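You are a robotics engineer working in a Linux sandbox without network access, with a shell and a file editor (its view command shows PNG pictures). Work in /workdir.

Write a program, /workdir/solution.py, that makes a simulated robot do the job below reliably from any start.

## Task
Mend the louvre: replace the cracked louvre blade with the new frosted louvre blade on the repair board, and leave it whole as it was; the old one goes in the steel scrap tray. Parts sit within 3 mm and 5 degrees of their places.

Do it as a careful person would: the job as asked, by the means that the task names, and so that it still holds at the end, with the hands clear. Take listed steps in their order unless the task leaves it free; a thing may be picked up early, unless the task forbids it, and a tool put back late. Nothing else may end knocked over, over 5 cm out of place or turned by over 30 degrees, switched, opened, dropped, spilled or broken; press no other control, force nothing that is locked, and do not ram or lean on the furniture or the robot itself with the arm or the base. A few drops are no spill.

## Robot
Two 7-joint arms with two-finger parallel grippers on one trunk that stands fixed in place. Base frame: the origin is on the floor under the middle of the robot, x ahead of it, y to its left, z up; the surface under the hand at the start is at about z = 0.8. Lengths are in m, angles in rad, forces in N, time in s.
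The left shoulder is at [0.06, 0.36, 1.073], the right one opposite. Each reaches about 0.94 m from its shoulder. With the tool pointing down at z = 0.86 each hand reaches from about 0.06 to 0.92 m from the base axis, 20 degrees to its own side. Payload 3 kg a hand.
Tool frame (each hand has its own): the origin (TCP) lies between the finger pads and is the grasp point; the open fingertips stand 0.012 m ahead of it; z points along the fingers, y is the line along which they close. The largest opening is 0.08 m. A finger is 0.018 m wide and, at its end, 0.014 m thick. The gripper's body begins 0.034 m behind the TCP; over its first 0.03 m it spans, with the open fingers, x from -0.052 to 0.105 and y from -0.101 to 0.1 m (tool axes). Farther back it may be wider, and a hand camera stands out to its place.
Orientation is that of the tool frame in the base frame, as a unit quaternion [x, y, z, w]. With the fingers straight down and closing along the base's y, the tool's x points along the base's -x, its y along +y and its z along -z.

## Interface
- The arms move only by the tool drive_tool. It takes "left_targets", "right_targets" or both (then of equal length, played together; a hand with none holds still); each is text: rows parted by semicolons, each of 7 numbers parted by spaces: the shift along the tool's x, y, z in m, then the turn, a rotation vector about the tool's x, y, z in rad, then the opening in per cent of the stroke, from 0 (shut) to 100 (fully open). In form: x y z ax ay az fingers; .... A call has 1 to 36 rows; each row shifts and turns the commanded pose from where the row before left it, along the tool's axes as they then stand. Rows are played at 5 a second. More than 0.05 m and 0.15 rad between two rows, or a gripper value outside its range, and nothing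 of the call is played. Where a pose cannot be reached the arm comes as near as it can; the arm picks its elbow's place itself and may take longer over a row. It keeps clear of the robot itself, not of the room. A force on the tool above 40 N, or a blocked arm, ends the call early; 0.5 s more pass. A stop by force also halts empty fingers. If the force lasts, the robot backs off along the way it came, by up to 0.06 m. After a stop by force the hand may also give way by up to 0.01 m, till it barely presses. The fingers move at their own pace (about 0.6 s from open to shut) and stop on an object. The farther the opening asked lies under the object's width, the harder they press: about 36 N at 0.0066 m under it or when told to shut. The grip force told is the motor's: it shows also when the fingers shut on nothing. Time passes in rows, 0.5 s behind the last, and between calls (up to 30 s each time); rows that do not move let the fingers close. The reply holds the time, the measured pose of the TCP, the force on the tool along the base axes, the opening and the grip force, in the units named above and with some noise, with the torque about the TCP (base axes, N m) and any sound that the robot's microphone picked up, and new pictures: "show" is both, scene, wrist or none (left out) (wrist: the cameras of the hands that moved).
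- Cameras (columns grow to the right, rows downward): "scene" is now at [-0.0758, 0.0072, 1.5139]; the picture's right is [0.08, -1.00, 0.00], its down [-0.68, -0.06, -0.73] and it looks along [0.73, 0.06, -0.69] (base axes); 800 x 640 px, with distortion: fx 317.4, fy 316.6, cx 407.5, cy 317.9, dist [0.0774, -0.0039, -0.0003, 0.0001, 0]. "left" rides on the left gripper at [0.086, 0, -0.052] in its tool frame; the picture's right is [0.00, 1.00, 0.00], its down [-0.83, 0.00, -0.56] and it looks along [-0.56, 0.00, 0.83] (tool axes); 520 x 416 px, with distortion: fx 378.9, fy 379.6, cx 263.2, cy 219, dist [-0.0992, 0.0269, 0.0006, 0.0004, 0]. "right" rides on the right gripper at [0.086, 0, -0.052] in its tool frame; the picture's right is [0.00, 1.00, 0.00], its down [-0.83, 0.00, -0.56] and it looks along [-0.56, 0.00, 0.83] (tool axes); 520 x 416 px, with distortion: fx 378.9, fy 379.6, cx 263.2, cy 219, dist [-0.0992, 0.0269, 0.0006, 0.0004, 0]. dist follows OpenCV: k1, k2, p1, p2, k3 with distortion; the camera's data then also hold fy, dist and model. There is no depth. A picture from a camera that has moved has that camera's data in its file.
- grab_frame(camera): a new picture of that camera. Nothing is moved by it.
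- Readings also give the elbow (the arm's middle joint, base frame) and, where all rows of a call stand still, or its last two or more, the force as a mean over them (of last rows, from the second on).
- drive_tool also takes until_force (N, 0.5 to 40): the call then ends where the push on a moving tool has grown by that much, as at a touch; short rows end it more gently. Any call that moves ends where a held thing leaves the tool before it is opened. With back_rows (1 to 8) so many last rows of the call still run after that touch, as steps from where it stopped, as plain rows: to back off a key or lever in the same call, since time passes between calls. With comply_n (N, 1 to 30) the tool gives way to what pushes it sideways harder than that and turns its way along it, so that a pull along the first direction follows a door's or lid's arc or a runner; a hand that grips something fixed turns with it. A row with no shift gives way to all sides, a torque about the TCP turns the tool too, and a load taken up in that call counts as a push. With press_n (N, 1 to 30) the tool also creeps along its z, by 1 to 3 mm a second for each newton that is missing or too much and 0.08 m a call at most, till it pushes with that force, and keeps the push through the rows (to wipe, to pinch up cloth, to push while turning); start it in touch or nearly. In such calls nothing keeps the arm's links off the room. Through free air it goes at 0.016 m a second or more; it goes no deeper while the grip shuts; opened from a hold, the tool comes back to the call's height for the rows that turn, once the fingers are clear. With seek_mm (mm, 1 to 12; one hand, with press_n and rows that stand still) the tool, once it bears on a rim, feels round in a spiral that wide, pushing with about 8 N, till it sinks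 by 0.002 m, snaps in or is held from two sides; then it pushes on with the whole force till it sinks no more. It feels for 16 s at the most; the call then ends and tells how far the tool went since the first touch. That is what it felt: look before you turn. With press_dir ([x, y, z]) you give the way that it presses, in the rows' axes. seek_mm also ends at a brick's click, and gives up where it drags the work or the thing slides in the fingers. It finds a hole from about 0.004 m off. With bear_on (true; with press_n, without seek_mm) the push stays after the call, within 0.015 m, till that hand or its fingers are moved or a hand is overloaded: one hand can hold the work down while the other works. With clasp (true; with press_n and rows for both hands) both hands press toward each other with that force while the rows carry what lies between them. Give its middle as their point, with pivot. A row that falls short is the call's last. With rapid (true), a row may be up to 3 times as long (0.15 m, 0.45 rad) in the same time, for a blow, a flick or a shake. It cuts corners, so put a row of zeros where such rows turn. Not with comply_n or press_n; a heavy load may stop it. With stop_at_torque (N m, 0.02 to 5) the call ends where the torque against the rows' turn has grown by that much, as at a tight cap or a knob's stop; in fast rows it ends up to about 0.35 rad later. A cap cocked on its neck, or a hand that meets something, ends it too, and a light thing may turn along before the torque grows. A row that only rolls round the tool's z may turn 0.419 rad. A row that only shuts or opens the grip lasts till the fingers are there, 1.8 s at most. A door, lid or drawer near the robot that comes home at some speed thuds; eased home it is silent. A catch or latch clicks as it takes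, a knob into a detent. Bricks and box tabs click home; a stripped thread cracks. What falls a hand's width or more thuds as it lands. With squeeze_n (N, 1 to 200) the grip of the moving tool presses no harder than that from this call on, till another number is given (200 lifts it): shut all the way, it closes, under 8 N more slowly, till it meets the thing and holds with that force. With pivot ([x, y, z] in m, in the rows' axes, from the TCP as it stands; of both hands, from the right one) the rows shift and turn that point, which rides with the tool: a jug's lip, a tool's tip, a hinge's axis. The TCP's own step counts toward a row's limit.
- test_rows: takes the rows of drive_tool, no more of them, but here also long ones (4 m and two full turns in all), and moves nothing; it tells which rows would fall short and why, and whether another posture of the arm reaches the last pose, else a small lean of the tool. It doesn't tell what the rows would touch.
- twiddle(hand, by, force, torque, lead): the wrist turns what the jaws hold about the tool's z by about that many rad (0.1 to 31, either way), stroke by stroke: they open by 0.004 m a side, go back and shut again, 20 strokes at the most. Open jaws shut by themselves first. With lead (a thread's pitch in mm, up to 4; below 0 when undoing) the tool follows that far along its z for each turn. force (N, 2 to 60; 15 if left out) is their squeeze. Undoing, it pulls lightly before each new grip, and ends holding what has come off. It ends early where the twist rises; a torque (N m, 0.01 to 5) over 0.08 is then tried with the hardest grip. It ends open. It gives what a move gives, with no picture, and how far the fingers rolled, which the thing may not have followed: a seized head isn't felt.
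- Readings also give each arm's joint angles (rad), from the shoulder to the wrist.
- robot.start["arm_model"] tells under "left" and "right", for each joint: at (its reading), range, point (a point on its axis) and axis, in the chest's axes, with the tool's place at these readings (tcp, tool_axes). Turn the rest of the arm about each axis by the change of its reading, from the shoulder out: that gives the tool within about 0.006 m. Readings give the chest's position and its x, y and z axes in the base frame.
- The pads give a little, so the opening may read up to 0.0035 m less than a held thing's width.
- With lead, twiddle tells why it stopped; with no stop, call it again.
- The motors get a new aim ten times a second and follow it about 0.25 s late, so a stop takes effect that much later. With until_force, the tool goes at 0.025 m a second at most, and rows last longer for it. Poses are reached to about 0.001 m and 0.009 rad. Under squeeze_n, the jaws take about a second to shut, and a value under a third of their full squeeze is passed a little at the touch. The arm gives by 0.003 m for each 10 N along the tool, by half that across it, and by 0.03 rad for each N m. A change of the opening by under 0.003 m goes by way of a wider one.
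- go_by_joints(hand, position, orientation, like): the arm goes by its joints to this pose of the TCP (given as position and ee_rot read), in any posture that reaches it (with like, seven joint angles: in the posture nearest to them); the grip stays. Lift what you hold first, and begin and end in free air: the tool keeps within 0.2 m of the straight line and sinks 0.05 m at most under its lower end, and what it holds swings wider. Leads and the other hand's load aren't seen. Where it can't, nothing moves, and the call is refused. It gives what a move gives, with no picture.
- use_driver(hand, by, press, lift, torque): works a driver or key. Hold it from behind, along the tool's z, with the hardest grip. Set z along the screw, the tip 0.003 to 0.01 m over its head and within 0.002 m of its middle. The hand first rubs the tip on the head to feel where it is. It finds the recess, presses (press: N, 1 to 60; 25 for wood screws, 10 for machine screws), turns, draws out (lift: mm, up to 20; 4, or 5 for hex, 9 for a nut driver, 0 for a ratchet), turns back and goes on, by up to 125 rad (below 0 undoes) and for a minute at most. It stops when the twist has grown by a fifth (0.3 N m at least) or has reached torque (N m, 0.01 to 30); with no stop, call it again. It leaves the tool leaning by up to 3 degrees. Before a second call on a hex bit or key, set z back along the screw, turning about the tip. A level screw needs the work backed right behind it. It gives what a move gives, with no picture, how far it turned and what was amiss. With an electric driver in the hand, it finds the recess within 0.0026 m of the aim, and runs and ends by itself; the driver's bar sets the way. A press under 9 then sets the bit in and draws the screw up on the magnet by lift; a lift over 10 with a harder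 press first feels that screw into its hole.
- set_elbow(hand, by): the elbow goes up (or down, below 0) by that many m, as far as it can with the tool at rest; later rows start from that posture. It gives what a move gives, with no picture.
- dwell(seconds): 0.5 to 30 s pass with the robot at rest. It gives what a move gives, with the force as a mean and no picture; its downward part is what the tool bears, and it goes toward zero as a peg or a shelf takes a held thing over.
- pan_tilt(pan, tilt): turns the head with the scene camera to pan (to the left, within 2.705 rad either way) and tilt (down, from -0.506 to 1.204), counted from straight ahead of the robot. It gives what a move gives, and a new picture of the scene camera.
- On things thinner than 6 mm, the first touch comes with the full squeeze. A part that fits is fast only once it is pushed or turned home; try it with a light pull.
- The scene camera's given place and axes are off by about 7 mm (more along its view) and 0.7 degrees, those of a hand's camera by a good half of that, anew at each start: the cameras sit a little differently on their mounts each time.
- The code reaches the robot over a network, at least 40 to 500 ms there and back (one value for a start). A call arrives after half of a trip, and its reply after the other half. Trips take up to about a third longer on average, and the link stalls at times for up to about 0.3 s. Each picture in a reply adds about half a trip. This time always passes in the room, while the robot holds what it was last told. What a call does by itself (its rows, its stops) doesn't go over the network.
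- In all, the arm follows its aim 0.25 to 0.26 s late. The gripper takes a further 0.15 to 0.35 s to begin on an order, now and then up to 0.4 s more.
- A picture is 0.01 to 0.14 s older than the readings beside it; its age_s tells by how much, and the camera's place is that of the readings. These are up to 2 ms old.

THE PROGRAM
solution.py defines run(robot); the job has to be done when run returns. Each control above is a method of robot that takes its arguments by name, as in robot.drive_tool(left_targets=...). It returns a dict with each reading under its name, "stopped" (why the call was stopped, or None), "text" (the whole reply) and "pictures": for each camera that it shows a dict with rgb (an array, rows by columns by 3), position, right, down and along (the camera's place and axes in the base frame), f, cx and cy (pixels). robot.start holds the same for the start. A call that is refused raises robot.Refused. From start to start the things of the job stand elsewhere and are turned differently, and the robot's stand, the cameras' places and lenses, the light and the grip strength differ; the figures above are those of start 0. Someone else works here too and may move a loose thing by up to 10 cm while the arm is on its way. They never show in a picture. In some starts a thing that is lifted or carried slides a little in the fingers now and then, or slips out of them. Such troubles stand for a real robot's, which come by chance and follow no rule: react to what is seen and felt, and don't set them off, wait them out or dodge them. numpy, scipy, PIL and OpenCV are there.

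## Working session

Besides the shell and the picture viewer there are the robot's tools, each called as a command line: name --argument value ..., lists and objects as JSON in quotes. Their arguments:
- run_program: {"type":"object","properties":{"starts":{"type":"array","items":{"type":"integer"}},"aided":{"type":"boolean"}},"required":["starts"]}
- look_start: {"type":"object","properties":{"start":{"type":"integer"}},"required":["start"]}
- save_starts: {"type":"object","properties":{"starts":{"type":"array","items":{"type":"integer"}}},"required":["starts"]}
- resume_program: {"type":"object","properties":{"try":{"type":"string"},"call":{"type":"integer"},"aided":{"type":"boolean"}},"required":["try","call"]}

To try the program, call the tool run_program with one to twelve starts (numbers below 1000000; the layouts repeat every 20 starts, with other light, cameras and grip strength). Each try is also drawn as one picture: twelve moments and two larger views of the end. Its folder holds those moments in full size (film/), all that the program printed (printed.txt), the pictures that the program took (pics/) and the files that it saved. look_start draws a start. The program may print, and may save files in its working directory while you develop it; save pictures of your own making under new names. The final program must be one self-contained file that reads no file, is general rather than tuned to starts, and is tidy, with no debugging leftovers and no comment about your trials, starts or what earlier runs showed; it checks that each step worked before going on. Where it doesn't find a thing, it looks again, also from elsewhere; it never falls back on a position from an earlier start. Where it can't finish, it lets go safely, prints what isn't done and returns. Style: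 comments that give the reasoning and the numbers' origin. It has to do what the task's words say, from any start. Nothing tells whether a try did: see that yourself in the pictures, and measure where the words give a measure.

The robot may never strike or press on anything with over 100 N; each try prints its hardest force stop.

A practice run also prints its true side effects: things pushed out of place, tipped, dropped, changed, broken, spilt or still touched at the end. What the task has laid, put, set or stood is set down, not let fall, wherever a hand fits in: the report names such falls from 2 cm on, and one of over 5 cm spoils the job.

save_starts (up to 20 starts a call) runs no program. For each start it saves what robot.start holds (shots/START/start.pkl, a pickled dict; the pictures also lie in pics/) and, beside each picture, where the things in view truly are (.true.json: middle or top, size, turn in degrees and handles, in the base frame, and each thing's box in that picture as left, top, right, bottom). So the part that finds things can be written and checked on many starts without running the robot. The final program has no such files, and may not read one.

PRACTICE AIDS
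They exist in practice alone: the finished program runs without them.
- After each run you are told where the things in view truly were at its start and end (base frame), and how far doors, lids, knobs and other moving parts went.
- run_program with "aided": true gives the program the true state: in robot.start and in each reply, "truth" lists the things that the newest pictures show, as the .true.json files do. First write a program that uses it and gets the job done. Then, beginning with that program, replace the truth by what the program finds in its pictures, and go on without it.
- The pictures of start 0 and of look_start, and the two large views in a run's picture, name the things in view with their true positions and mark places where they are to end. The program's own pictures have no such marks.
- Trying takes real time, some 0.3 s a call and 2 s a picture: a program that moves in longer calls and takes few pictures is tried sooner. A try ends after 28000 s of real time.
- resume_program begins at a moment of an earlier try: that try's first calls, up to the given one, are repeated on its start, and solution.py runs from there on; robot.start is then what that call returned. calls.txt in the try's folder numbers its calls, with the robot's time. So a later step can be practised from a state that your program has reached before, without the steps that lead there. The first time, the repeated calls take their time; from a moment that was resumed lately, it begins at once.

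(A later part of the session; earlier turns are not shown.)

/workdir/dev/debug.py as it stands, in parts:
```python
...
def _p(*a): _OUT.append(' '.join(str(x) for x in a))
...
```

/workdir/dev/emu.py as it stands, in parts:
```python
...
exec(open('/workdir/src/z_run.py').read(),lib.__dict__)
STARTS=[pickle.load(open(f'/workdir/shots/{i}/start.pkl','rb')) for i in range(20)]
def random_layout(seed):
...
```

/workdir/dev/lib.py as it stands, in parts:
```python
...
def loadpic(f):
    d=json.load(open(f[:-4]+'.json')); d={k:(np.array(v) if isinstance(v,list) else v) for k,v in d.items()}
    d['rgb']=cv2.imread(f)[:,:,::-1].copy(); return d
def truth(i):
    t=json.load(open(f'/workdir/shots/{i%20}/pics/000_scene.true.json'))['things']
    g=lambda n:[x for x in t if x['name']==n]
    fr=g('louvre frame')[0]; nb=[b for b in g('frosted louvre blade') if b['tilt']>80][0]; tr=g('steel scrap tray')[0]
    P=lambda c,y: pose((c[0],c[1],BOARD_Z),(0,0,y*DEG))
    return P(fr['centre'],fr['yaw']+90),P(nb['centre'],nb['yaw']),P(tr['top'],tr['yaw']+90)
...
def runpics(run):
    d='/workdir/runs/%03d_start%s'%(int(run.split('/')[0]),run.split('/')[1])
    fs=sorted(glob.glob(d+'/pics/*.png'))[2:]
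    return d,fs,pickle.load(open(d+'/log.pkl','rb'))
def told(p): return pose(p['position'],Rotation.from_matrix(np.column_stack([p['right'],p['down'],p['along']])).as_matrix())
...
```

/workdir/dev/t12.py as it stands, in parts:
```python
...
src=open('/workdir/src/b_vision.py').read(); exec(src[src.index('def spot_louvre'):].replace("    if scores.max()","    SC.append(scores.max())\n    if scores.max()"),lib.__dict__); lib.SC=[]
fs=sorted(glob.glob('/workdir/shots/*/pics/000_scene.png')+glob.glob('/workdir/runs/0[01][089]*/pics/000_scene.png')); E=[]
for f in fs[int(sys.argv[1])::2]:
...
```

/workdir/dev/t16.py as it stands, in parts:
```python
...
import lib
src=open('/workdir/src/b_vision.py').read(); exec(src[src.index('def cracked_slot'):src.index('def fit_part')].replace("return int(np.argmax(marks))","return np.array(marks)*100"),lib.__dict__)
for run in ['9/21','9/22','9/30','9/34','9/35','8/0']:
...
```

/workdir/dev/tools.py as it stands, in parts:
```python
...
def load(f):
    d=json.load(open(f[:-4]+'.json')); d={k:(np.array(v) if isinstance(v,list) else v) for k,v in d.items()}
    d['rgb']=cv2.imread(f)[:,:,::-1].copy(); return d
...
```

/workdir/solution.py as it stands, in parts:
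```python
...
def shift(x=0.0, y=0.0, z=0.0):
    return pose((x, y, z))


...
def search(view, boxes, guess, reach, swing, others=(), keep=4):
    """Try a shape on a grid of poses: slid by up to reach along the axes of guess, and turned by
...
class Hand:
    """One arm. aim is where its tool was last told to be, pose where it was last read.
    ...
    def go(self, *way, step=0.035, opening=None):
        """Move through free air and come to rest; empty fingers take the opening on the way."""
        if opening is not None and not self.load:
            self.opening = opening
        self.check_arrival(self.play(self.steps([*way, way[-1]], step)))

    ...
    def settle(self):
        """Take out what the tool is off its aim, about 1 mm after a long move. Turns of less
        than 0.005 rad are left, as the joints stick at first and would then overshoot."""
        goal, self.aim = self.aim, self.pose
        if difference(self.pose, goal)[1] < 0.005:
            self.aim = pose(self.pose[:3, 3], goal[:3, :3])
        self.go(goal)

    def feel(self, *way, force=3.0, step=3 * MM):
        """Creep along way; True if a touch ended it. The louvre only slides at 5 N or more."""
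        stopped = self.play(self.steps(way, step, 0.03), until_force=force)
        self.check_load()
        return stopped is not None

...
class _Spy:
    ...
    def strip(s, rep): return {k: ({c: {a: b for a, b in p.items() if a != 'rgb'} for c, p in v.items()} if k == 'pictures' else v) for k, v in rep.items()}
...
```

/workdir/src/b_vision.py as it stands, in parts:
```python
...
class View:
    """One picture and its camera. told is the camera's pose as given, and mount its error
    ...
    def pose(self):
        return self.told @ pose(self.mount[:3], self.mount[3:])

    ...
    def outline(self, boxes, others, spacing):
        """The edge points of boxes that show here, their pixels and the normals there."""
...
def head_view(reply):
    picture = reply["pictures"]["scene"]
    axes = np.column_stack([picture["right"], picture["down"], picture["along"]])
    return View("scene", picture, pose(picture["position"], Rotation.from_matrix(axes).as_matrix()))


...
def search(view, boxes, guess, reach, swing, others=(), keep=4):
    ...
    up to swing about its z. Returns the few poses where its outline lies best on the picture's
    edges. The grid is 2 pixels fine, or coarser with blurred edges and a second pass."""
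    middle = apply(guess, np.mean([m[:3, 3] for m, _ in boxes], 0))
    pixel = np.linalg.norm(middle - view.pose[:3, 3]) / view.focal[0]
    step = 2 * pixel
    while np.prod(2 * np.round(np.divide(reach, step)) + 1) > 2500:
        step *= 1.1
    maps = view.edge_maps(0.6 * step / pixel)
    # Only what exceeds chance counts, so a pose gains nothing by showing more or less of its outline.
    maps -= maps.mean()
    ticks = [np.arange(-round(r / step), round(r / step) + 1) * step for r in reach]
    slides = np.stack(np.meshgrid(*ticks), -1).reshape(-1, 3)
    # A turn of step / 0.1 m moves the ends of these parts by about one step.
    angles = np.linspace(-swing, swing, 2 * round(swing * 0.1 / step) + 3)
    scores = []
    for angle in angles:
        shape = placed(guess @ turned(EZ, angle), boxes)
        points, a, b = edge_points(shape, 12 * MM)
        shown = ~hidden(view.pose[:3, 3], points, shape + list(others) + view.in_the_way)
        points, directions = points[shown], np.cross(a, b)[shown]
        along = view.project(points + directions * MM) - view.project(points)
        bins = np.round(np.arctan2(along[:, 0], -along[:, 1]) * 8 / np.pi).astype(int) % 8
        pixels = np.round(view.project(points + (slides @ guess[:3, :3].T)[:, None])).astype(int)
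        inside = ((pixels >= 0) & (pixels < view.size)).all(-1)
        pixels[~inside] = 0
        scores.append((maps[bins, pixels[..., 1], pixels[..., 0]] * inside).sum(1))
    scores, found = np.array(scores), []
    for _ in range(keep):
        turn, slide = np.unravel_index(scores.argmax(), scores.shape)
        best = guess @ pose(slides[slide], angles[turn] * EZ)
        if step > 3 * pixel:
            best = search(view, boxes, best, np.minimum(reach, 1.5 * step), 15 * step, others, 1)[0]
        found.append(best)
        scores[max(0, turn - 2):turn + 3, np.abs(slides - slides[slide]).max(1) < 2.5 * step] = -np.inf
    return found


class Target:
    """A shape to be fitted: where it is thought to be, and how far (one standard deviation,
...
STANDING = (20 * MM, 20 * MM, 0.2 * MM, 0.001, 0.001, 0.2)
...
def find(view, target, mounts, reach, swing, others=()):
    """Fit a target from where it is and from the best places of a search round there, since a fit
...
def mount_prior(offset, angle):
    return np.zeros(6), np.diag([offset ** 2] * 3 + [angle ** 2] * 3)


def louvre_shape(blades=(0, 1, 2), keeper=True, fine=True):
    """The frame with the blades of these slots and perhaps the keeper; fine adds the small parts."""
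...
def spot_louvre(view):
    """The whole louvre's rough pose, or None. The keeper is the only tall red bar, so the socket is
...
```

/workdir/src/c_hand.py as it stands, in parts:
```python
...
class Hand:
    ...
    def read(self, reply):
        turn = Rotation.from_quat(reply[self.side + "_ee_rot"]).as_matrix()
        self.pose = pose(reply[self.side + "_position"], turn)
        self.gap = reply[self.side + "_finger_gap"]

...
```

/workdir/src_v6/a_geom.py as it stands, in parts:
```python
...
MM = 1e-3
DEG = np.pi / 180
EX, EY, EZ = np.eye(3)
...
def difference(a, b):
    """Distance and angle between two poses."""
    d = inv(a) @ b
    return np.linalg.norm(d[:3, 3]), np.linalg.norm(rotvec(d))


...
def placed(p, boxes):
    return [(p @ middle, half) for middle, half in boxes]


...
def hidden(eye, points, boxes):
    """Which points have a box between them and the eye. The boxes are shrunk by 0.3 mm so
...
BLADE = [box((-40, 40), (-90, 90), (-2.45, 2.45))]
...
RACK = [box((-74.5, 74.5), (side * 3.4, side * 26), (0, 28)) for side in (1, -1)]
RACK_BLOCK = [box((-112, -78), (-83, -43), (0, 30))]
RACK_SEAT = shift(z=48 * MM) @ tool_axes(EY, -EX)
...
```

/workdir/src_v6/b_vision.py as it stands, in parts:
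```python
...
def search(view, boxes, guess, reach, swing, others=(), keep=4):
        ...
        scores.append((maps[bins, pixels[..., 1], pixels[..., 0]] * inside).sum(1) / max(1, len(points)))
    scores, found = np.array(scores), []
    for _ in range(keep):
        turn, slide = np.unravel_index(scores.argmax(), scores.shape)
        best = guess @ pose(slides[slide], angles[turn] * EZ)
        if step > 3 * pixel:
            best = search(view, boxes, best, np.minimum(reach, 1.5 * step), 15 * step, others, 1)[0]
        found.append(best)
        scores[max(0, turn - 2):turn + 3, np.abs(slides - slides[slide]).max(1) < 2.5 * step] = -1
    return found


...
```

```bash
cd /workdir/dev && ls ../shots | tr '\n' ' '; cat > reg.py <<'EOF'
# regression of the searches: scene glance on all saved starts, and wide searches in recorded hand views
import lib
from lib import *
import re, collections
old={}; exec(''.join(open(f).read() for f in sorted(glob.glob('/workdir/src_v6/[ab]_*.py'))),old)
new_search=lib.search
if sys.argv[1]=='scene':
    E=[]
    for d in sorted(glob.glob('/workdir/shots/*')):
        i=int(d.split('/')[-1]); st=pickle.load(open(d+'/start.pkl','rb')); v=head_view(st); fr,rk,tr=truth(i); row=[i]
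        for s in (old['search'],new_search):
            lib.search=s; l=lib.spot_louvre(v)
            if l is None: row+=[-1]*4; continue
            r=s(v,RACK+RACK_BLOCK+placed(RACK_SEAT,BLADE),pose(l[:3,3]+0.2*EY),(0.12,0.10,0),15*DEG,placed(l,louvre_shape()),keep=1)[0]
            row+=[*np.multiply(difference(l,fr),(1e3,1/DEG)),*np.multiply(difference(r,rk),(1e3,1/DEG))]
        E.append(row)
    E=np.array(E); print(len(E),'none',E[E[:,1]<0,0]); print('med',np.median(E,0)[1:],'\nmax',E.max(0)[1:]); print(E[(E[:,[1,3,5,7]]>25).any(1)|(E[:,[2,4,6,8]]>6).any(1)])
else:
    g=np.random.default_rng(0); S=collections.defaultdict(list); t0=time.time()
    for run in sorted(glob.glob('/workdir/runs/027_start*')):
        log,fits=pickle.load(open(run+'/log.pkl','rb')); fs=sorted(glob.glob(run+'/pics/*.png')); seen=set()
        for F in fits[::-1]:
            if len(F[0])!=1 or len(F[1])!=1 or len(F[1][0][0])<4 or F[0][0][0] in seen: continue
            v=F[0][0]; T=F[1][0]; seen.add(v[0]); rack=len(T[0])<10
            if not rack and g.random()>0.2 or time.time()-t0>520: continue
            V=View(v[1],loadpic(fs[v[0]+2]),v[4],v[2],v[3]); a=g.uniform(0,7); r=g.uniform(0.02,0.1)
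            guess=T[3]@pose((r*np.cos(a),r*np.sin(a),0),(0,0,g.uniform(-15,15)*DEG)); row=[]
            for s in (old['search'],new_search):
                lib.search=s; t=Target(T[0],guess,STANDING); sup=lib.find(V,t,{v[1]:(v[2],mount_prior(0.1*MM,0.0005)[1])},(0.12,0.12,0),30*DEG,F[2]); row+=[sup,difference(t.pose,T[3])[0]*1e3]
            S['rack' if rack else 'louvre'].append(row)
            if max(row[1],row[3])>3: print(run[14:],v[0],rack,np.round(row,2))
    for k,v in S.items(): v=np.array(v); print(k,len(v),'right old',(v[:,1]<3).sum(),'new',(v[:,3]<3).sum())
EOF
(OMP_NUM_THREADS=1 timeout 575 python3 reg.py hand > /tmp/n1.txt 2>&1 &  OMP_NUM_THREADS=1 timeout 570 python3 reg.py scene; wait; cat /tmp/n1.txt)
```

```text
0 1 10 100 101 102 103 104 105 106 107 108 109 11 110 111 112 113 114 115 116 117 118 119 12 13 14 15 16 17 18 19 2 3 4 5 6 7 8 9 40 none []
med [10.15  1.   10.86  0.5  10.35  1.   11.03  0.5 ] 
max [25.98  3.06 27.89  2.   25.98  6.   27.89  2.  ]
[[105.    25.98   0.    21.55   0.5   25.98   0.    21.55   0.5 ]
 [119.     9.74   3.06  10.81   0.     9.62   6.    11.2    0.  ]
 [ 16.    21.15   2.16  27.89   0.5   21.15   2.16  27.89   2.  ]]
027_start201 22 True [ 0.16 80.69  0.08 88.56]
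027_start202 18 False [0.79 0.24 0.52 6.42]
027_start203 22 True [ 0.22 41.81  0.22 41.75]
027_start204 14 False [ 0.7   0.04  0.26 16.39]
louvre 22 right old 22 new 20
rack 10 right old 8 new 8
```

```bash
cd /workdir && python3 - <<'EOF'
p='/workdir/src/b_vision.py'; s=open(p).read()
s=s.replace('''    # Only what exceeds chance counts, so a pose gains nothing by showing more or less of its outline.
    maps -= maps.mean()
''','')
s=s.replace('''        shown = ~hidden(view.pose[:3, 3], points, shape + list(others) + view.in_the_way)
''','''        in_front = ~hidden(view.pose[:3, 3], points, shape)
        shown = in_front & ~hidden(view.pose[:3, 3], points, list(others) + view.in_the_way)
''')
s=s.replace("        scores.append((maps[bins, pixels[..., 1], pixels[..., 0]] * inside).sum(1))","        # What is behind other things counts as missed, or a mostly hidden pose could win by chance.\n        scores.append((maps[bins, pixels[..., 1], pixels[..., 0]] * inside).sum(1) / in_front.sum())")
s=s.replace("2.5 * step] = -np.inf","2.5 * step] = -1")
open(p,'w').write(s)
EOF
cd dev; (OMP_NUM_THREADS=1 timeout 575 python3 reg.py hand > /tmp/n1.txt 2>&1 &  OMP_NUM_THREADS=1 timeout 270 python3 reg.py scene;  OMP_NUM_THREADS=1 timeout 300 python3 rank.py 1 27 24; wait; cat /tmp/n1.txt)
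```

```text
40 none []
med [10.15  1.   10.86  0.5  10.15  1.   10.86  0.5 ] 
max [25.98  3.06 27.89  2.   25.98  3.06 27.89  2.  ]
[[105.    25.98   0.    21.55   0.5   25.98   0.    21.55   0.5 ]
 [ 16.    21.15   2.16  27.89   0.5   21.15   2.16  27.89   0.5 ]]
027_start203 31 guess [ 0.3 -9.2 25.9] -> [ 0.1 -8.2  1.1] 0.89 true 0.88 [(0.89, 0.0, -8.0, 1.0), (0.91, 0.0, 0.0, 0.0), (0.74, 0.0, 4.0, 2.0), (0.71, 0.0, 13.0, 1.0), (0.62, 0.0, -5.0, 1.0)]
027_start205 12 guess [ 4.6 -7.4 63.3] -> [-0.2 -5.   0.5] 0.87 true 0.91 [(0.87, 0.0, -5.0, 0.0), (0.69, -0.0, 5.0, -0.0), (0.92, -0.0, 0.0, -0.0), (0.6, 0.0, 9.0, 0.0), (0.87, 0.0, -5.0, 0.0)]
024_start135 33 guess [-4.8 11.7 54.1] -> [-0.   2.1 -1.7] 0.77 true 0.84 [(0.29, -8.0, 11.0, 39.0), (0.8, 0.0, 2.0, -0.0), (0.52, -0.0, 7.0, -2.0), (0.13, -0.0, -7.0, -1.0), (0.5, 0.0, 12.0, -0.0)]
('keeper', 'left') 32 | wrong&accepted 1, rejected 0, err [0.1 0.2 5.1] | wrong&accepted 1, rejected 0, err [0.1 0.2 5. ]
('keeper', 'right') 33 | wrong&accepted 2, rejected 0, err [0.2 0.4 8.2] | wrong&accepted 2, rejected 0, err [0.2 0.4 8.2]
027_start201 22 True [ 0.16 80.69  0.16 80.65]
027_start203 22 True [ 0.22 41.81  0.22 41.75]
louvre 21 right old 21 new 21
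rack 10 right old 8 new 8
```

```bash
cd /workdir/dev; (OMP_NUM_THREADS=1 timeout 560 python3 rank.py 2 17 20 27 > /tmp/n1.txt 2>&1 &  OMP_NUM_THREADS=1 timeout 560 python3 neg.py '(0,11)' 17 20 24 27; wait; cat /tmp/n1.txt)
```

```text
('blade', 'left', 0) 27 accepted 27 across [0.86 0.93 1.  ] dist [0.16 0.52 1.07 1.7 ] ang 0.8
('blade', 'left', 11) 27 accepted 0 across [0.87 0.93 1.  ] dist [ 9.46 11.2  11.62 12.38] ang 0.8
('keeper', 'left', 0) 27 accepted 27 across [0.86 0.94 0.98] dist [0.24 0.86 1.08 1.12] ang 3.0
('keeper', 'left', 11) 27 accepted 0 across [0.86 0.94 0.98] dist [10.59 11.   11.17 11.27] ang 3.0
('keeper', 'right', 0) 26 accepted 26 across [0.7  0.79 0.89] dist [0.36 0.77 1.14 1.34] ang 1.9
('keeper', 'right', 11) 26 accepted 0 across [0.55 0.79 0.89] dist [ 6.82 11.06 11.4  11.52] ang 2.1
('keeper', 'left') 44 | wrong&accepted 0, rejected 0, err [0.1 0.2 0.3] | wrong&accepted 0, rejected 0, err [0.1 0.2 0.3]
('keeper', 'right') 47 | wrong&accepted 1, rejected 0, err [0.2 0.3 5.2] | wrong&accepted 0, rejected 0, err [0.2 0.3 1.5]
```

```bash
cd /workdir && cat > dev/inject2.py <<'EOF'

# ======== fault injection (development only): the keeper is left on the rim once by each hand
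import collections
_N = collections.Counter(); _lower = Hand.lower_into
def _lower2(h, goal, depth, hops):
    _N[h.side] += 1
    if _N[h.side] > 1: return _lower(h, goal, depth, hops)
    _p('   SAID inject rim')
    line = goal @ (shift(y=0.003) if h.side == 'left' else shift(x=0.003))
    h.go(shift(z=depth + 0.005) @ line, step=0.005); h.settle(); h.feel(line, step=2 * MM)
    return True
Hand.lower_into = _lower2
EOF
cat src/[a-z]_*.py dev/debug.py dev/inject2.py > solution.py && python3 -m py_compile solution.py
```

```text
(no output)
```

run_program --starts '[146,148]' --aided true

```text
start 146: the program ran to its end; ended at 493 s after 260 calls; force stops 0; side effects: none; picture: runs/028_start146/film.png
truly, at the start (base frame, m): louvre frame middle [0.515, -0.056, 0.933], turned -111.0 degrees; frosted louvre blade middle [0.515, -0.056, 0.874], turned -111.0 degrees; frosted louvre blade middle [0.504, 0.148, 0.857], turned 1.0 degrees; frosted louvre blade middle [0.515, -0.056, 0.986], turned -111.0 degrees; red keeper bar middle [0.473, -0.107, 0.956], turned -111.0 degrees; cracked louvre blade middle [0.515, -0.056, 0.93], turned -111.0 degrees; steel scrap tray top [0.508, -0.272, 0.813], turned -89.0 degrees; top square of the stack middle [0.725, 0.216, 0.973], turned -89.0 degrees; stacked glass square middle [0.727, 0.215, 0.968], turned -90.0 degrees; stacked glass square middle [0.724, 0.217, 0.963], turned -90.0 degrees; stacked glass square middle [0.724, 0.216, 0.958], turned -90.0 degrees; stacked glass square middle [0.724, 0.214, 0.953], turned -89.0 degrees; steel scrap tray middle [0.508, -0.272, 0.826], turned -89.0 degrees; stacked glass square middle [0.724, 0.215, 0.948], turned -89.0 degrees; stacked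 glass square middle [0.724, 0.216, 0.943], turned -89.0 degrees; stacked glass square middle [0.722, 0.215, 0.938], turned -89.0 degrees
truly, at the end (base frame, m): louvre frame middle [0.515, -0.056, 0.933], turned -111.0 degrees; frosted louvre blade middle [0.515, -0.056, 0.874], turned -111.0 degrees; frosted louvre blade middle [0.515, -0.056, 0.93], turned -111.0 degrees; frosted louvre blade middle [0.515, -0.056, 0.986], turned -111.0 degrees; red keeper bar middle [0.474, -0.106, 0.956], turned -111.0 degrees; cracked louvre blade middle [0.504, -0.258, 0.815], turned -179.0 degrees; steel scrap tray top [0.508, -0.271, 0.813], turned -89.0 degrees; first square of the single glass strip middle [0.352, -0.447, 0.802], turned -91.0 degrees; second square of the single glass strip middle [0.461, -0.449, 0.802], turned -91.0 degrees; top square of the stack middle [0.725, 0.216, 0.973], turned -89.0 degrees; stacked glass square middle [0.727, 0.215, 0.968], turned -90.0 degrees; stacked glass square middle [0.724, 0.217, 0.963], turned -90.0 degrees; stacked glass square middle [0.724, 0.216, 0.958], turned -90.0 degrees; stacked glass square middle [0.724, 0.214, 0.953], turned -89.0 degrees; stacked glass square middle [0.724, 0.215, 0.948], turned -89.0 degrees; single glass square middle [0.358, -0.617, 0.802], turned -83.0 degrees

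start 148: the program ran to its end; ended at 570 s after 277 calls; force stops 0; side effects: none; picture: runs/028_start148/film.png
truly, at the start (base frame, m): louvre frame middle [0.535, -0.001, 0.933], turned -85.0 degrees; frosted louvre blade middle [0.535, -0.001, 0.874], turned -85.0 degrees; frosted louvre blade middle [0.536, 0.195, 0.857], turned -4.0 degrees; frosted louvre blade middle [0.535, -0.001, 0.986], turned -85.0 degrees; red keeper bar middle [0.519, -0.065, 0.956], turned -85.0 degrees; cracked louvre blade middle [0.535, -0.001, 0.93], turned -85.0 degrees; steel scrap tray top [0.505, -0.224, 0.813], turned -94.0 degrees; top square of the stack middle [0.775, 0.265, 0.973], turned -89.0 degrees; stacked glass square middle [0.777, 0.265, 0.968], turned -90.0 degrees; stacked glass square middle [0.774, 0.267, 0.963], turned -90.0 degrees; stacked glass square middle [0.774, 0.266, 0.958], turned -90.0 degrees; stacked glass square middle [0.774, 0.264, 0.953], turned -89.0 degrees; stacked glass square middle [0.774, 0.265, 0.948], turned -89.0 degrees; stacked glass square middle [0.774, 0.265, 0.943], turned -89.0 degrees; stacked glass square middle [0.772, 0.265, 0.938], turned -89.0 degrees; stacked glass square middle [0.773, 0.265, 0.933], turned -89.0 degrees
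truly, at the end (base frame, m): louvre frame middle [0.535, -0.001, 0.933], turned -85.0 degrees; frosted louvre blade middle [0.535, -0.001, 0.874], turned -85.0 degrees; frosted louvre blade middle [0.535, 0.0, 0.93], turned -85.0 degrees; frosted louvre blade middle [0.535, -0.001, 0.986], turned -85.0 degrees; red keeper bar middle [0.519, -0.065, 0.955], turned -85.0 degrees; cracked louvre blade middle [0.502, -0.208, 0.815], turned 176.0 degrees; steel scrap tray top [0.505, -0.222, 0.813], turned -94.0 degrees; first square of the single glass strip middle [0.402, -0.397, 0.802], turned -91.0 degrees; second square of the single glass strip middle [0.511, -0.399, 0.802], turned -91.0 degrees; single glass square middle [0.408, -0.567, 0.802], turned -83.0 degrees; steel scrap tray middle [0.505, -0.222, 0.826], turned -94.0 degrees
```

```bash
cd /workdir && python3 dev/summ.py 28; cat runs/028*/printed.txt; grep -A45 -m1 'inject rim' runs/028_start146/dbg.txt | grep -v pic | sed -E 's/ q \[[^]]*\]//' | cut -c1-190
```

```text
start146 wide SAID inject rim lK12 l<lift_keeper>7 lK3 fit:see_new_blade4 0.30 SAID inject rim rK12 r<lift_keeper>6 rK3
start148 wide SAID inject rim lK12 l<lift_keeper>7 lK3 fit:see_new_blade4 0.18 lB9 SAID inject rim rK12 r<lift_keeper>8 rK3
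   SAID inject rim
#80 t180.1 refit_keeper:1006/seat_keeper:987 l rows 2 at [ 456.8  -98.3 1063.7] err [-0.7 -0.5  0.5  2.1 -5.4 -2. ] F [0.2, -0.3, -0.8] gap 0.0155 
#81 t181.4 refit_keeper:1006/seat_keeper:987 l rows 2 at [ 456.7  -97.4 1065. ] err [-0.3  0.3 -0.8 -2.7  1.5  4.3] F [0.4, 1.0, -0.4] gap 0.0155 
#82 t183.2 refit_keeper:1006/seat_keeper:987 l rows 9 at [ 456.6  -97.6 1059.7] err [ -0.3   0.1 -11.9  -2.7   1.5   4.3] F [0.7, -0.3, -0.2] gap 0.0155 stopped in row 5 (left hand): the for
   fit refit_keeper:1006/seat_keeper:989 ['r16'] 20 at [514.53 -56.52 809.42] -20.6 moved [-0.2 -0.3 -0.1  0.3  0.1  1.6] sup [0.72] 0.2s
#85 t187.1 refit_keeper:1006/seat_keeper:993 l rows 4 at [ 456.6  -97.2 1059.7] err [0.1 0.4 0.  0.  0.  0. ] F [-0.3, 0.0, -0.3] gap 0.0396 
#86 t189.0 refit_keeper:1006/seat_keeper:994 l rows 6 at [ 456.3  -97.1 1119.3] err [0.5 0.4 0.4 0.  0.  0. ] F [0.2, 1.6, 0.3] gap 0.0396 
   fit refit_keeper:1006/seat_keeper:995 ['r17'] 20 at [514.47 -56.7  809.41] -20.69 moved [ 0.  -0.2  0.   0.3  0.  -1.5] sup [0.65] 0.2s
   find0 refit_keeper:1006/seat_keeper:995 ['r17'] 2 at [ 455.34 -100.68  843.85] -20.06 moved [ 1.5  0.1  8.5  5.5 -5.7 10.9] sup [0.91] 0.3s
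   fit refit_keeper:1006/seat_keeper:995 ['l18', 'r17'] 20 at [514.62 -56.32 809.36] -20.67 moved [ 0.   0.4 -0.   0.5 -0.6  0.3] sup [0.79, 0.71] 0.3s
   fit refit_keeper:1006/seat_keeper:995 ['l18', 'r17'] 2 at [455.9  -98.92 845.93] -19.17 moved [-0.1  1.9  2.1 34.5  0.8 15.5] sup [0.4, 0.88] 0.3s
#91 t194.4 refit_keeper:1006/seat_keeper:996 r rows 2 at [ 402.3 -278.9 1169.9] err [ 0.7 -0.1 -0.1  0.8 -3.5 -1.5] F [0.5, -0.1, 0.1] gap 0.08 
#92 t196.5 refit_keeper:1006/seat_keeper:996 r JOINTS [ 0.7 -0.9 -0.5  2.5 -0.1  1.2 -0.9] -> [ 0.2 -0.7 -0.3  2.3 -0.2  1.5 -0.1] in 2.1s 
#93 t197.9 refit_keeper:1006/seat_keeper:997 l rows 3 at [ 455.8  -96.6 1169.7] err [1.1 0.6 0.3 0.  0.  0. ] F [0.0, 1.0, 0.6] gap 0.0396 
#94 t200.4 refit_keeper:1006/seat_keeper:997 l JOINTS [ 0.5  0.1  0.4  1.6 -0.1  1.4  0.5] -> [ 0.2 -0.7 -0.1  2.4 -0.1  1.5  0.1] in 2.5s 
#95 t201.6 refit_keeper:1003/rest:789 r rows 2 at [ 399.8 -457.3 1199.3] err [ 0.2 -0.6  0.7  0.  -2.   0. ] F [-0.8, 0.1, -1.0] gap 0.08 
#96 t202.6 refit_keeper:1003/rest:790 r JOINTS [ 0.2 -0.7 -0.3  2.3 -0.2  1.5 -0.1] -> [ 0.2 -0.7 -0.3  2.3 -0.2  1.5 -0.1] in 1.0s 
#97 t206.1 refit_keeper:1004/lift_keeper:949 l rows 14 at [ 417.9  -83.3 1125.6] err [-0.4  3.1  0.8  3.   5.5  0.8] F [0.1, 0.4, -0.2] gap 0.0396 
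#98 t207.7 refit_keeper:1004/lift_keeper:950 l rows 3 at [ 454.4  -99.5 1105.9] err [-0.2  0.8  0.5 -0.4 -2.  -1.2] F [-0.3, -0.5, 0.2] gap 0.0396 
   fit refit_keeper:1004/lift_keeper:950 ['l19'] 20 at [514.8  -55.96 809.53] -20.69 moved [ 0.   0.8  0.1  0.7 -0.8 -0.1] sup [0.66] 0.2s
#101 t210.7 refit_keeper:1004/lift_keeper:951 l rows 2 at [ 453.7  -98.5 1093.9] err [ 0.8  0.7  0.5 -0.4 -2.  -1.3] F [0.4, -0.4, 0.0] gap 0.0396 
#102 t212.0 refit_keeper:1004/lift_keeper:952 l rows 2 at [ 454.6  -99.9 1094.4] err [-0.5 -0.3  0.  -0.4 -2.  -1.3] F [-0.1, 0.3, -0.2] gap 0.0396 
#103 t216.1 refit_keeper:1004/lift_keeper:954 l rows 17 at [ 454.9  -99.4 1053.7] err [-0.6  0.3 -7.3 -0.4 -2.  -1.3] F [0.3, 0.9, 0.7] gap 0.0396 stopped in row 17 (left hand): the force on
#104 t217.3 refit_keeper:1004/lift_keeper:958 l rows 2 at [ 453.7  -99.7 1057.7] err [ 0.4 -0.4  0.1 -0.4 -2.  -1.3] F [-0.3, 0.0, 0.2] gap 0.0396 
#105 t219.2 refit_keeper:1004/lift_keeper:959 l rows 4 at [ 453.7  -99.6 1057.5] err [ 0.4 -0.3  0.3 -0.4 -2.  -1.3] F [-0.5, -0.1, -0.4] gap 0.0156 
#106 t221.3 refit_keeper:1004/lift_keeper:964 l rows 6 at [ 454.   -99.  1080.7] err [ 0.4  0.4  1.1 -0.4 -2.  -1.3] F [0.3, 0.3, -0.5] gap 0.0156 
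#107 t226.6 refit_keeper:1004/lift_keeper:965 l rows 22 at [ 466.3  186.  1178.3] err [ 0.5 -1.1  1.1 -4.5 -0.3 -1.1] F [-0.5, 0.8, -0.6] gap 0.0156 
#108 t227.8 refit_keeper:1006/seat_keeper:978 l rows 2 at [ 466.2  185.9 1178.4] err [ 0.4 -1.2  1.  -4.5 -0.3 -1.1] F [0.1, -0.4, -0.3] gap 0.0156 
   fit refit_keeper:1006/seat_keeper:979 ['l20'] 20 at [514.73 -56.02 809.34] -20.69 moved [-0.  -0.1 -0.1 -0.1 -0.7  0.1] sup [0.74] 0.2s
#111 t234.2 refit_keeper:1006/seat_keeper:980 l rows 18 at [ 425.9  -89.4 1095.4] err [-0.4 -0.5  0.7  0.9 -4.3  3.1] F [0.3, -0.6, 0.2] gap 0.0156 
#112 t237.4 refit_keeper:1006/seat_keeper:982 r rows 12 at [ 402.6 -278.4 1135.4] err [ 0.1 -0.5  0.1  3.1 -2.2  3.3] F [-0.5, -0.3, -0.3] gap 0.08 
   fit refit_keeper:1006/seat_keeper:983 ['r21'] 20 at [515.36 -56.95 809.37] -20.84 moved [ 0.9 -0.6 -0.   0.4 -0.2 -2.6] sup [0.72] 0.2s
   find20 refit_keeper:1006/seat_keeper:983 ['r21'] 2 at [ 427.58  -89.72 1095.21] -20.77 moved [ 1.9  0.1  0.2  1.7 -1.7 -0.5] sup [0.85] 1.2s
   fit refit_keeper:1006/seat_keeper:983 ['l22', 'r21'] 20 at [515.29 -56.5  809.4 ] -20.72 moved [-0.2  0.4  0.   1.  -0.6  2.1] sup [0.79, 0.72] 0.5s
   fit refit_keeper:1006/seat_keeper:983 ['l22', 'r21'] 2 at [ 427.55  -89.83 1095.24] -20.76 moved [ 0.  -0.   0.1  1.  -1.8  0.3] sup [0.94, 0.85] 0.5s
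#117 t245.2 refit_keeper:1006/seat_keeper:985 l rows 8 at [ 450.1  -99.  1065.1] err [ 1.1 -0.4 -0.6 -0.7 -1.6 -1.6] F [0.5, 0.6, -0.1] gap 0.0156 
   fit refit_keeper:1006/seat_keeper:986 ['r23'] 20 at [515.71 -56.86 809.39] -20.84 moved [ 0.5 -0.2 -0.   0.2 -0.3 -2.1] sup [0.73] 0.2s
```

```bash
cd /workdir && ls -d runs/*_start* | wc -l; grep -H 'left the tool' runs/*/dbg.txt runs/*/printed.txt 2>/dev/null | grep -v '^runs/025' | sed -E 's/ q \[[^]]*\]//; s/ err \[[^]]*\]//' | cut -c1-210; sed -n 28,34p runs/027_start213/calls.txt | cut -c1-200; ls runs/027_start213/film
```

```text
85
runs/013_start37/dbg.txt:#71 t193.6 lift_keeper:886 r rows 16 at [ 461.76  159.44 1117.3 ] F [-0.7, -0.3, 0.2] gap 0.0 stopped in row 7 (right hand): the held thing left the tool; the commanded pose is now the 
runs/023_start40/dbg.txt:#42 t100.0 pull_old_blade:1008 r rows 17 at [532.3 145.6 959. ] F [0.8, 0.8, 0.0] gap 0.0051 stopped in row 16 (right hand): the held thing left the tool; the commanded pose is now the 
runs/023_start40/dbg.txt:   FAILED pull_old_blade:1008 ('the right hand did not get where it was sent (stopped in row 16 (right hand): the held thing left the tool; the commanded pose is now the measured one)',
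runs/027_start201/dbg.txt:#42 t116.0 pull_old_blade:1025 r rows 15 at [443.2 -60.6 952.9] F [1.4, -0.5, 0.6] gap 0.0072 stopped in row 9 (right hand): the held thing left the tool; the commanded pose is now the
runs/027_start213/dbg.txt:#30 t86.0 lift_keeper:964 l rows 22 at [ 274.4 -154.3 1118.8] F [-0.4, 0.6, 0.2] gap 0.0 stopped in row 7 (left hand): the held thing left the tool; the commanded pose is now the measu
runs/023_start40/printed.txt:Stopped: the right hand did not get where it was sent (stopped in row 16 (right hand): the held thing left the tool; the commanded pose is now the measured one)
28 82.0 s drive_tool
29 83.9 s drive_tool
30 86.0 s drive_tool
31 88.2 s drive_tool
32 89.9 s drive_tool
33 91.3 s drive_tool
34 92.6 s drive_tool
00_0s.png
01_27s.png
02_68s.png
03_86s.png
04_103s.png
05_128s.png
06_168s.png
07_200s.png
08_239s.png
09_283s.png
10_353s.png
11_399s.png
```

```bash
cd /workdir && python3 - <<'EOF'
p='src/a_geom.py'; s=open(p).read()
if not s.startswith('"""'):
    s='''"""Mend the louvre: swap its cracked blade for the new one, and lay the old one in the scrap tray.

The blades lie in sloping rails and come out toward the robot, but only once the red keeper bar in
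front of them is lifted from its socket. One hand holds the keeper while the other handles a blade.
The tray is on the right and the new blade on the left, so the hands change roles half way, and the
keeper stands in its own socket meanwhile:

    left lifts the keeper, right takes the cracked blade to the tray, left seats the keeper;
    right lifts the keeper, left brings the new blade to the empty slot, right seats the keeper.

Places are found by fitting box models to the edges in the pictures. Socket and rails leave only
about 1 mm of play, so just before a part goes in, both hand cameras measure how it lies in the
fingers, and the last stretch is felt. Lengths are in m and angles in rad unless marked MM or DEG.
"""
'''+s
open(p,'w').write(s)
EOF
dev/build.sh final; python3 -m pyflakes solution.py 2>&1 | head; python3 - <<'EOF'
import re,ast
s=open('/workdir/solution.py').read(); t=ast.parse(s)
names=set()
for n in ast.walk(t):
    if isinstance(n,(ast.FunctionDef,ast.ClassDef)): names.add(n.name)
    if isinstance(n,ast.Name) and isinstance(n.ctx,ast.Store): names.add(n.id)
    if isinstance(n,ast.Attribute) and isinstance(n.ctx,ast.Store): names.add(n.attr)
used={n.id for n in ast.walk(t) if isinstance(n,ast.Name) and isinstance(n.ctx,ast.Load)}|{n.attr for n in ast.walk(t) if isinstance(n,ast.Attribute) and isinstance(n.ctx,ast.Load)}
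print('unused',names-used)
for f in ast.walk(t):
    if isinstance(f,ast.FunctionDef):
        st={n.id for n in ast.walk(f) if isinstance(n,ast.Name) and isinstance(n.ctx,ast.Store)}|{a.arg for a in f.args.args}
        ld={n.id for n in ast.walk(f) if isinstance(n,ast.Name) and isinstance(n.ctx,ast.Load)}
        if st-ld-{'_','self'}: print(f.name,st-ld)
L=[len(l) for l in s.split('\n')]; print(max(L),sum(l>110 for l in L),sum(l>100 for l in L))
print([ (i+1,l.strip()[:90]) for i,l in enumerate(s.split('\n')) if re.search(r'\b(trial|start \d|runs? show|earlier run|debug|truth)',l)])
EOF
```

```text
1297 solution.py
python3.13: No module named pyflakes
unused {'run', '_', '__init__'}
117 11 69
[(466, 'trial = Target(target.boxes, start, target.spread)'), (467, 'fit([view], [trial], mounts, others=others)'), (468, 'tries.append((view.support(trial.shape, others), trial.pose))')]
```

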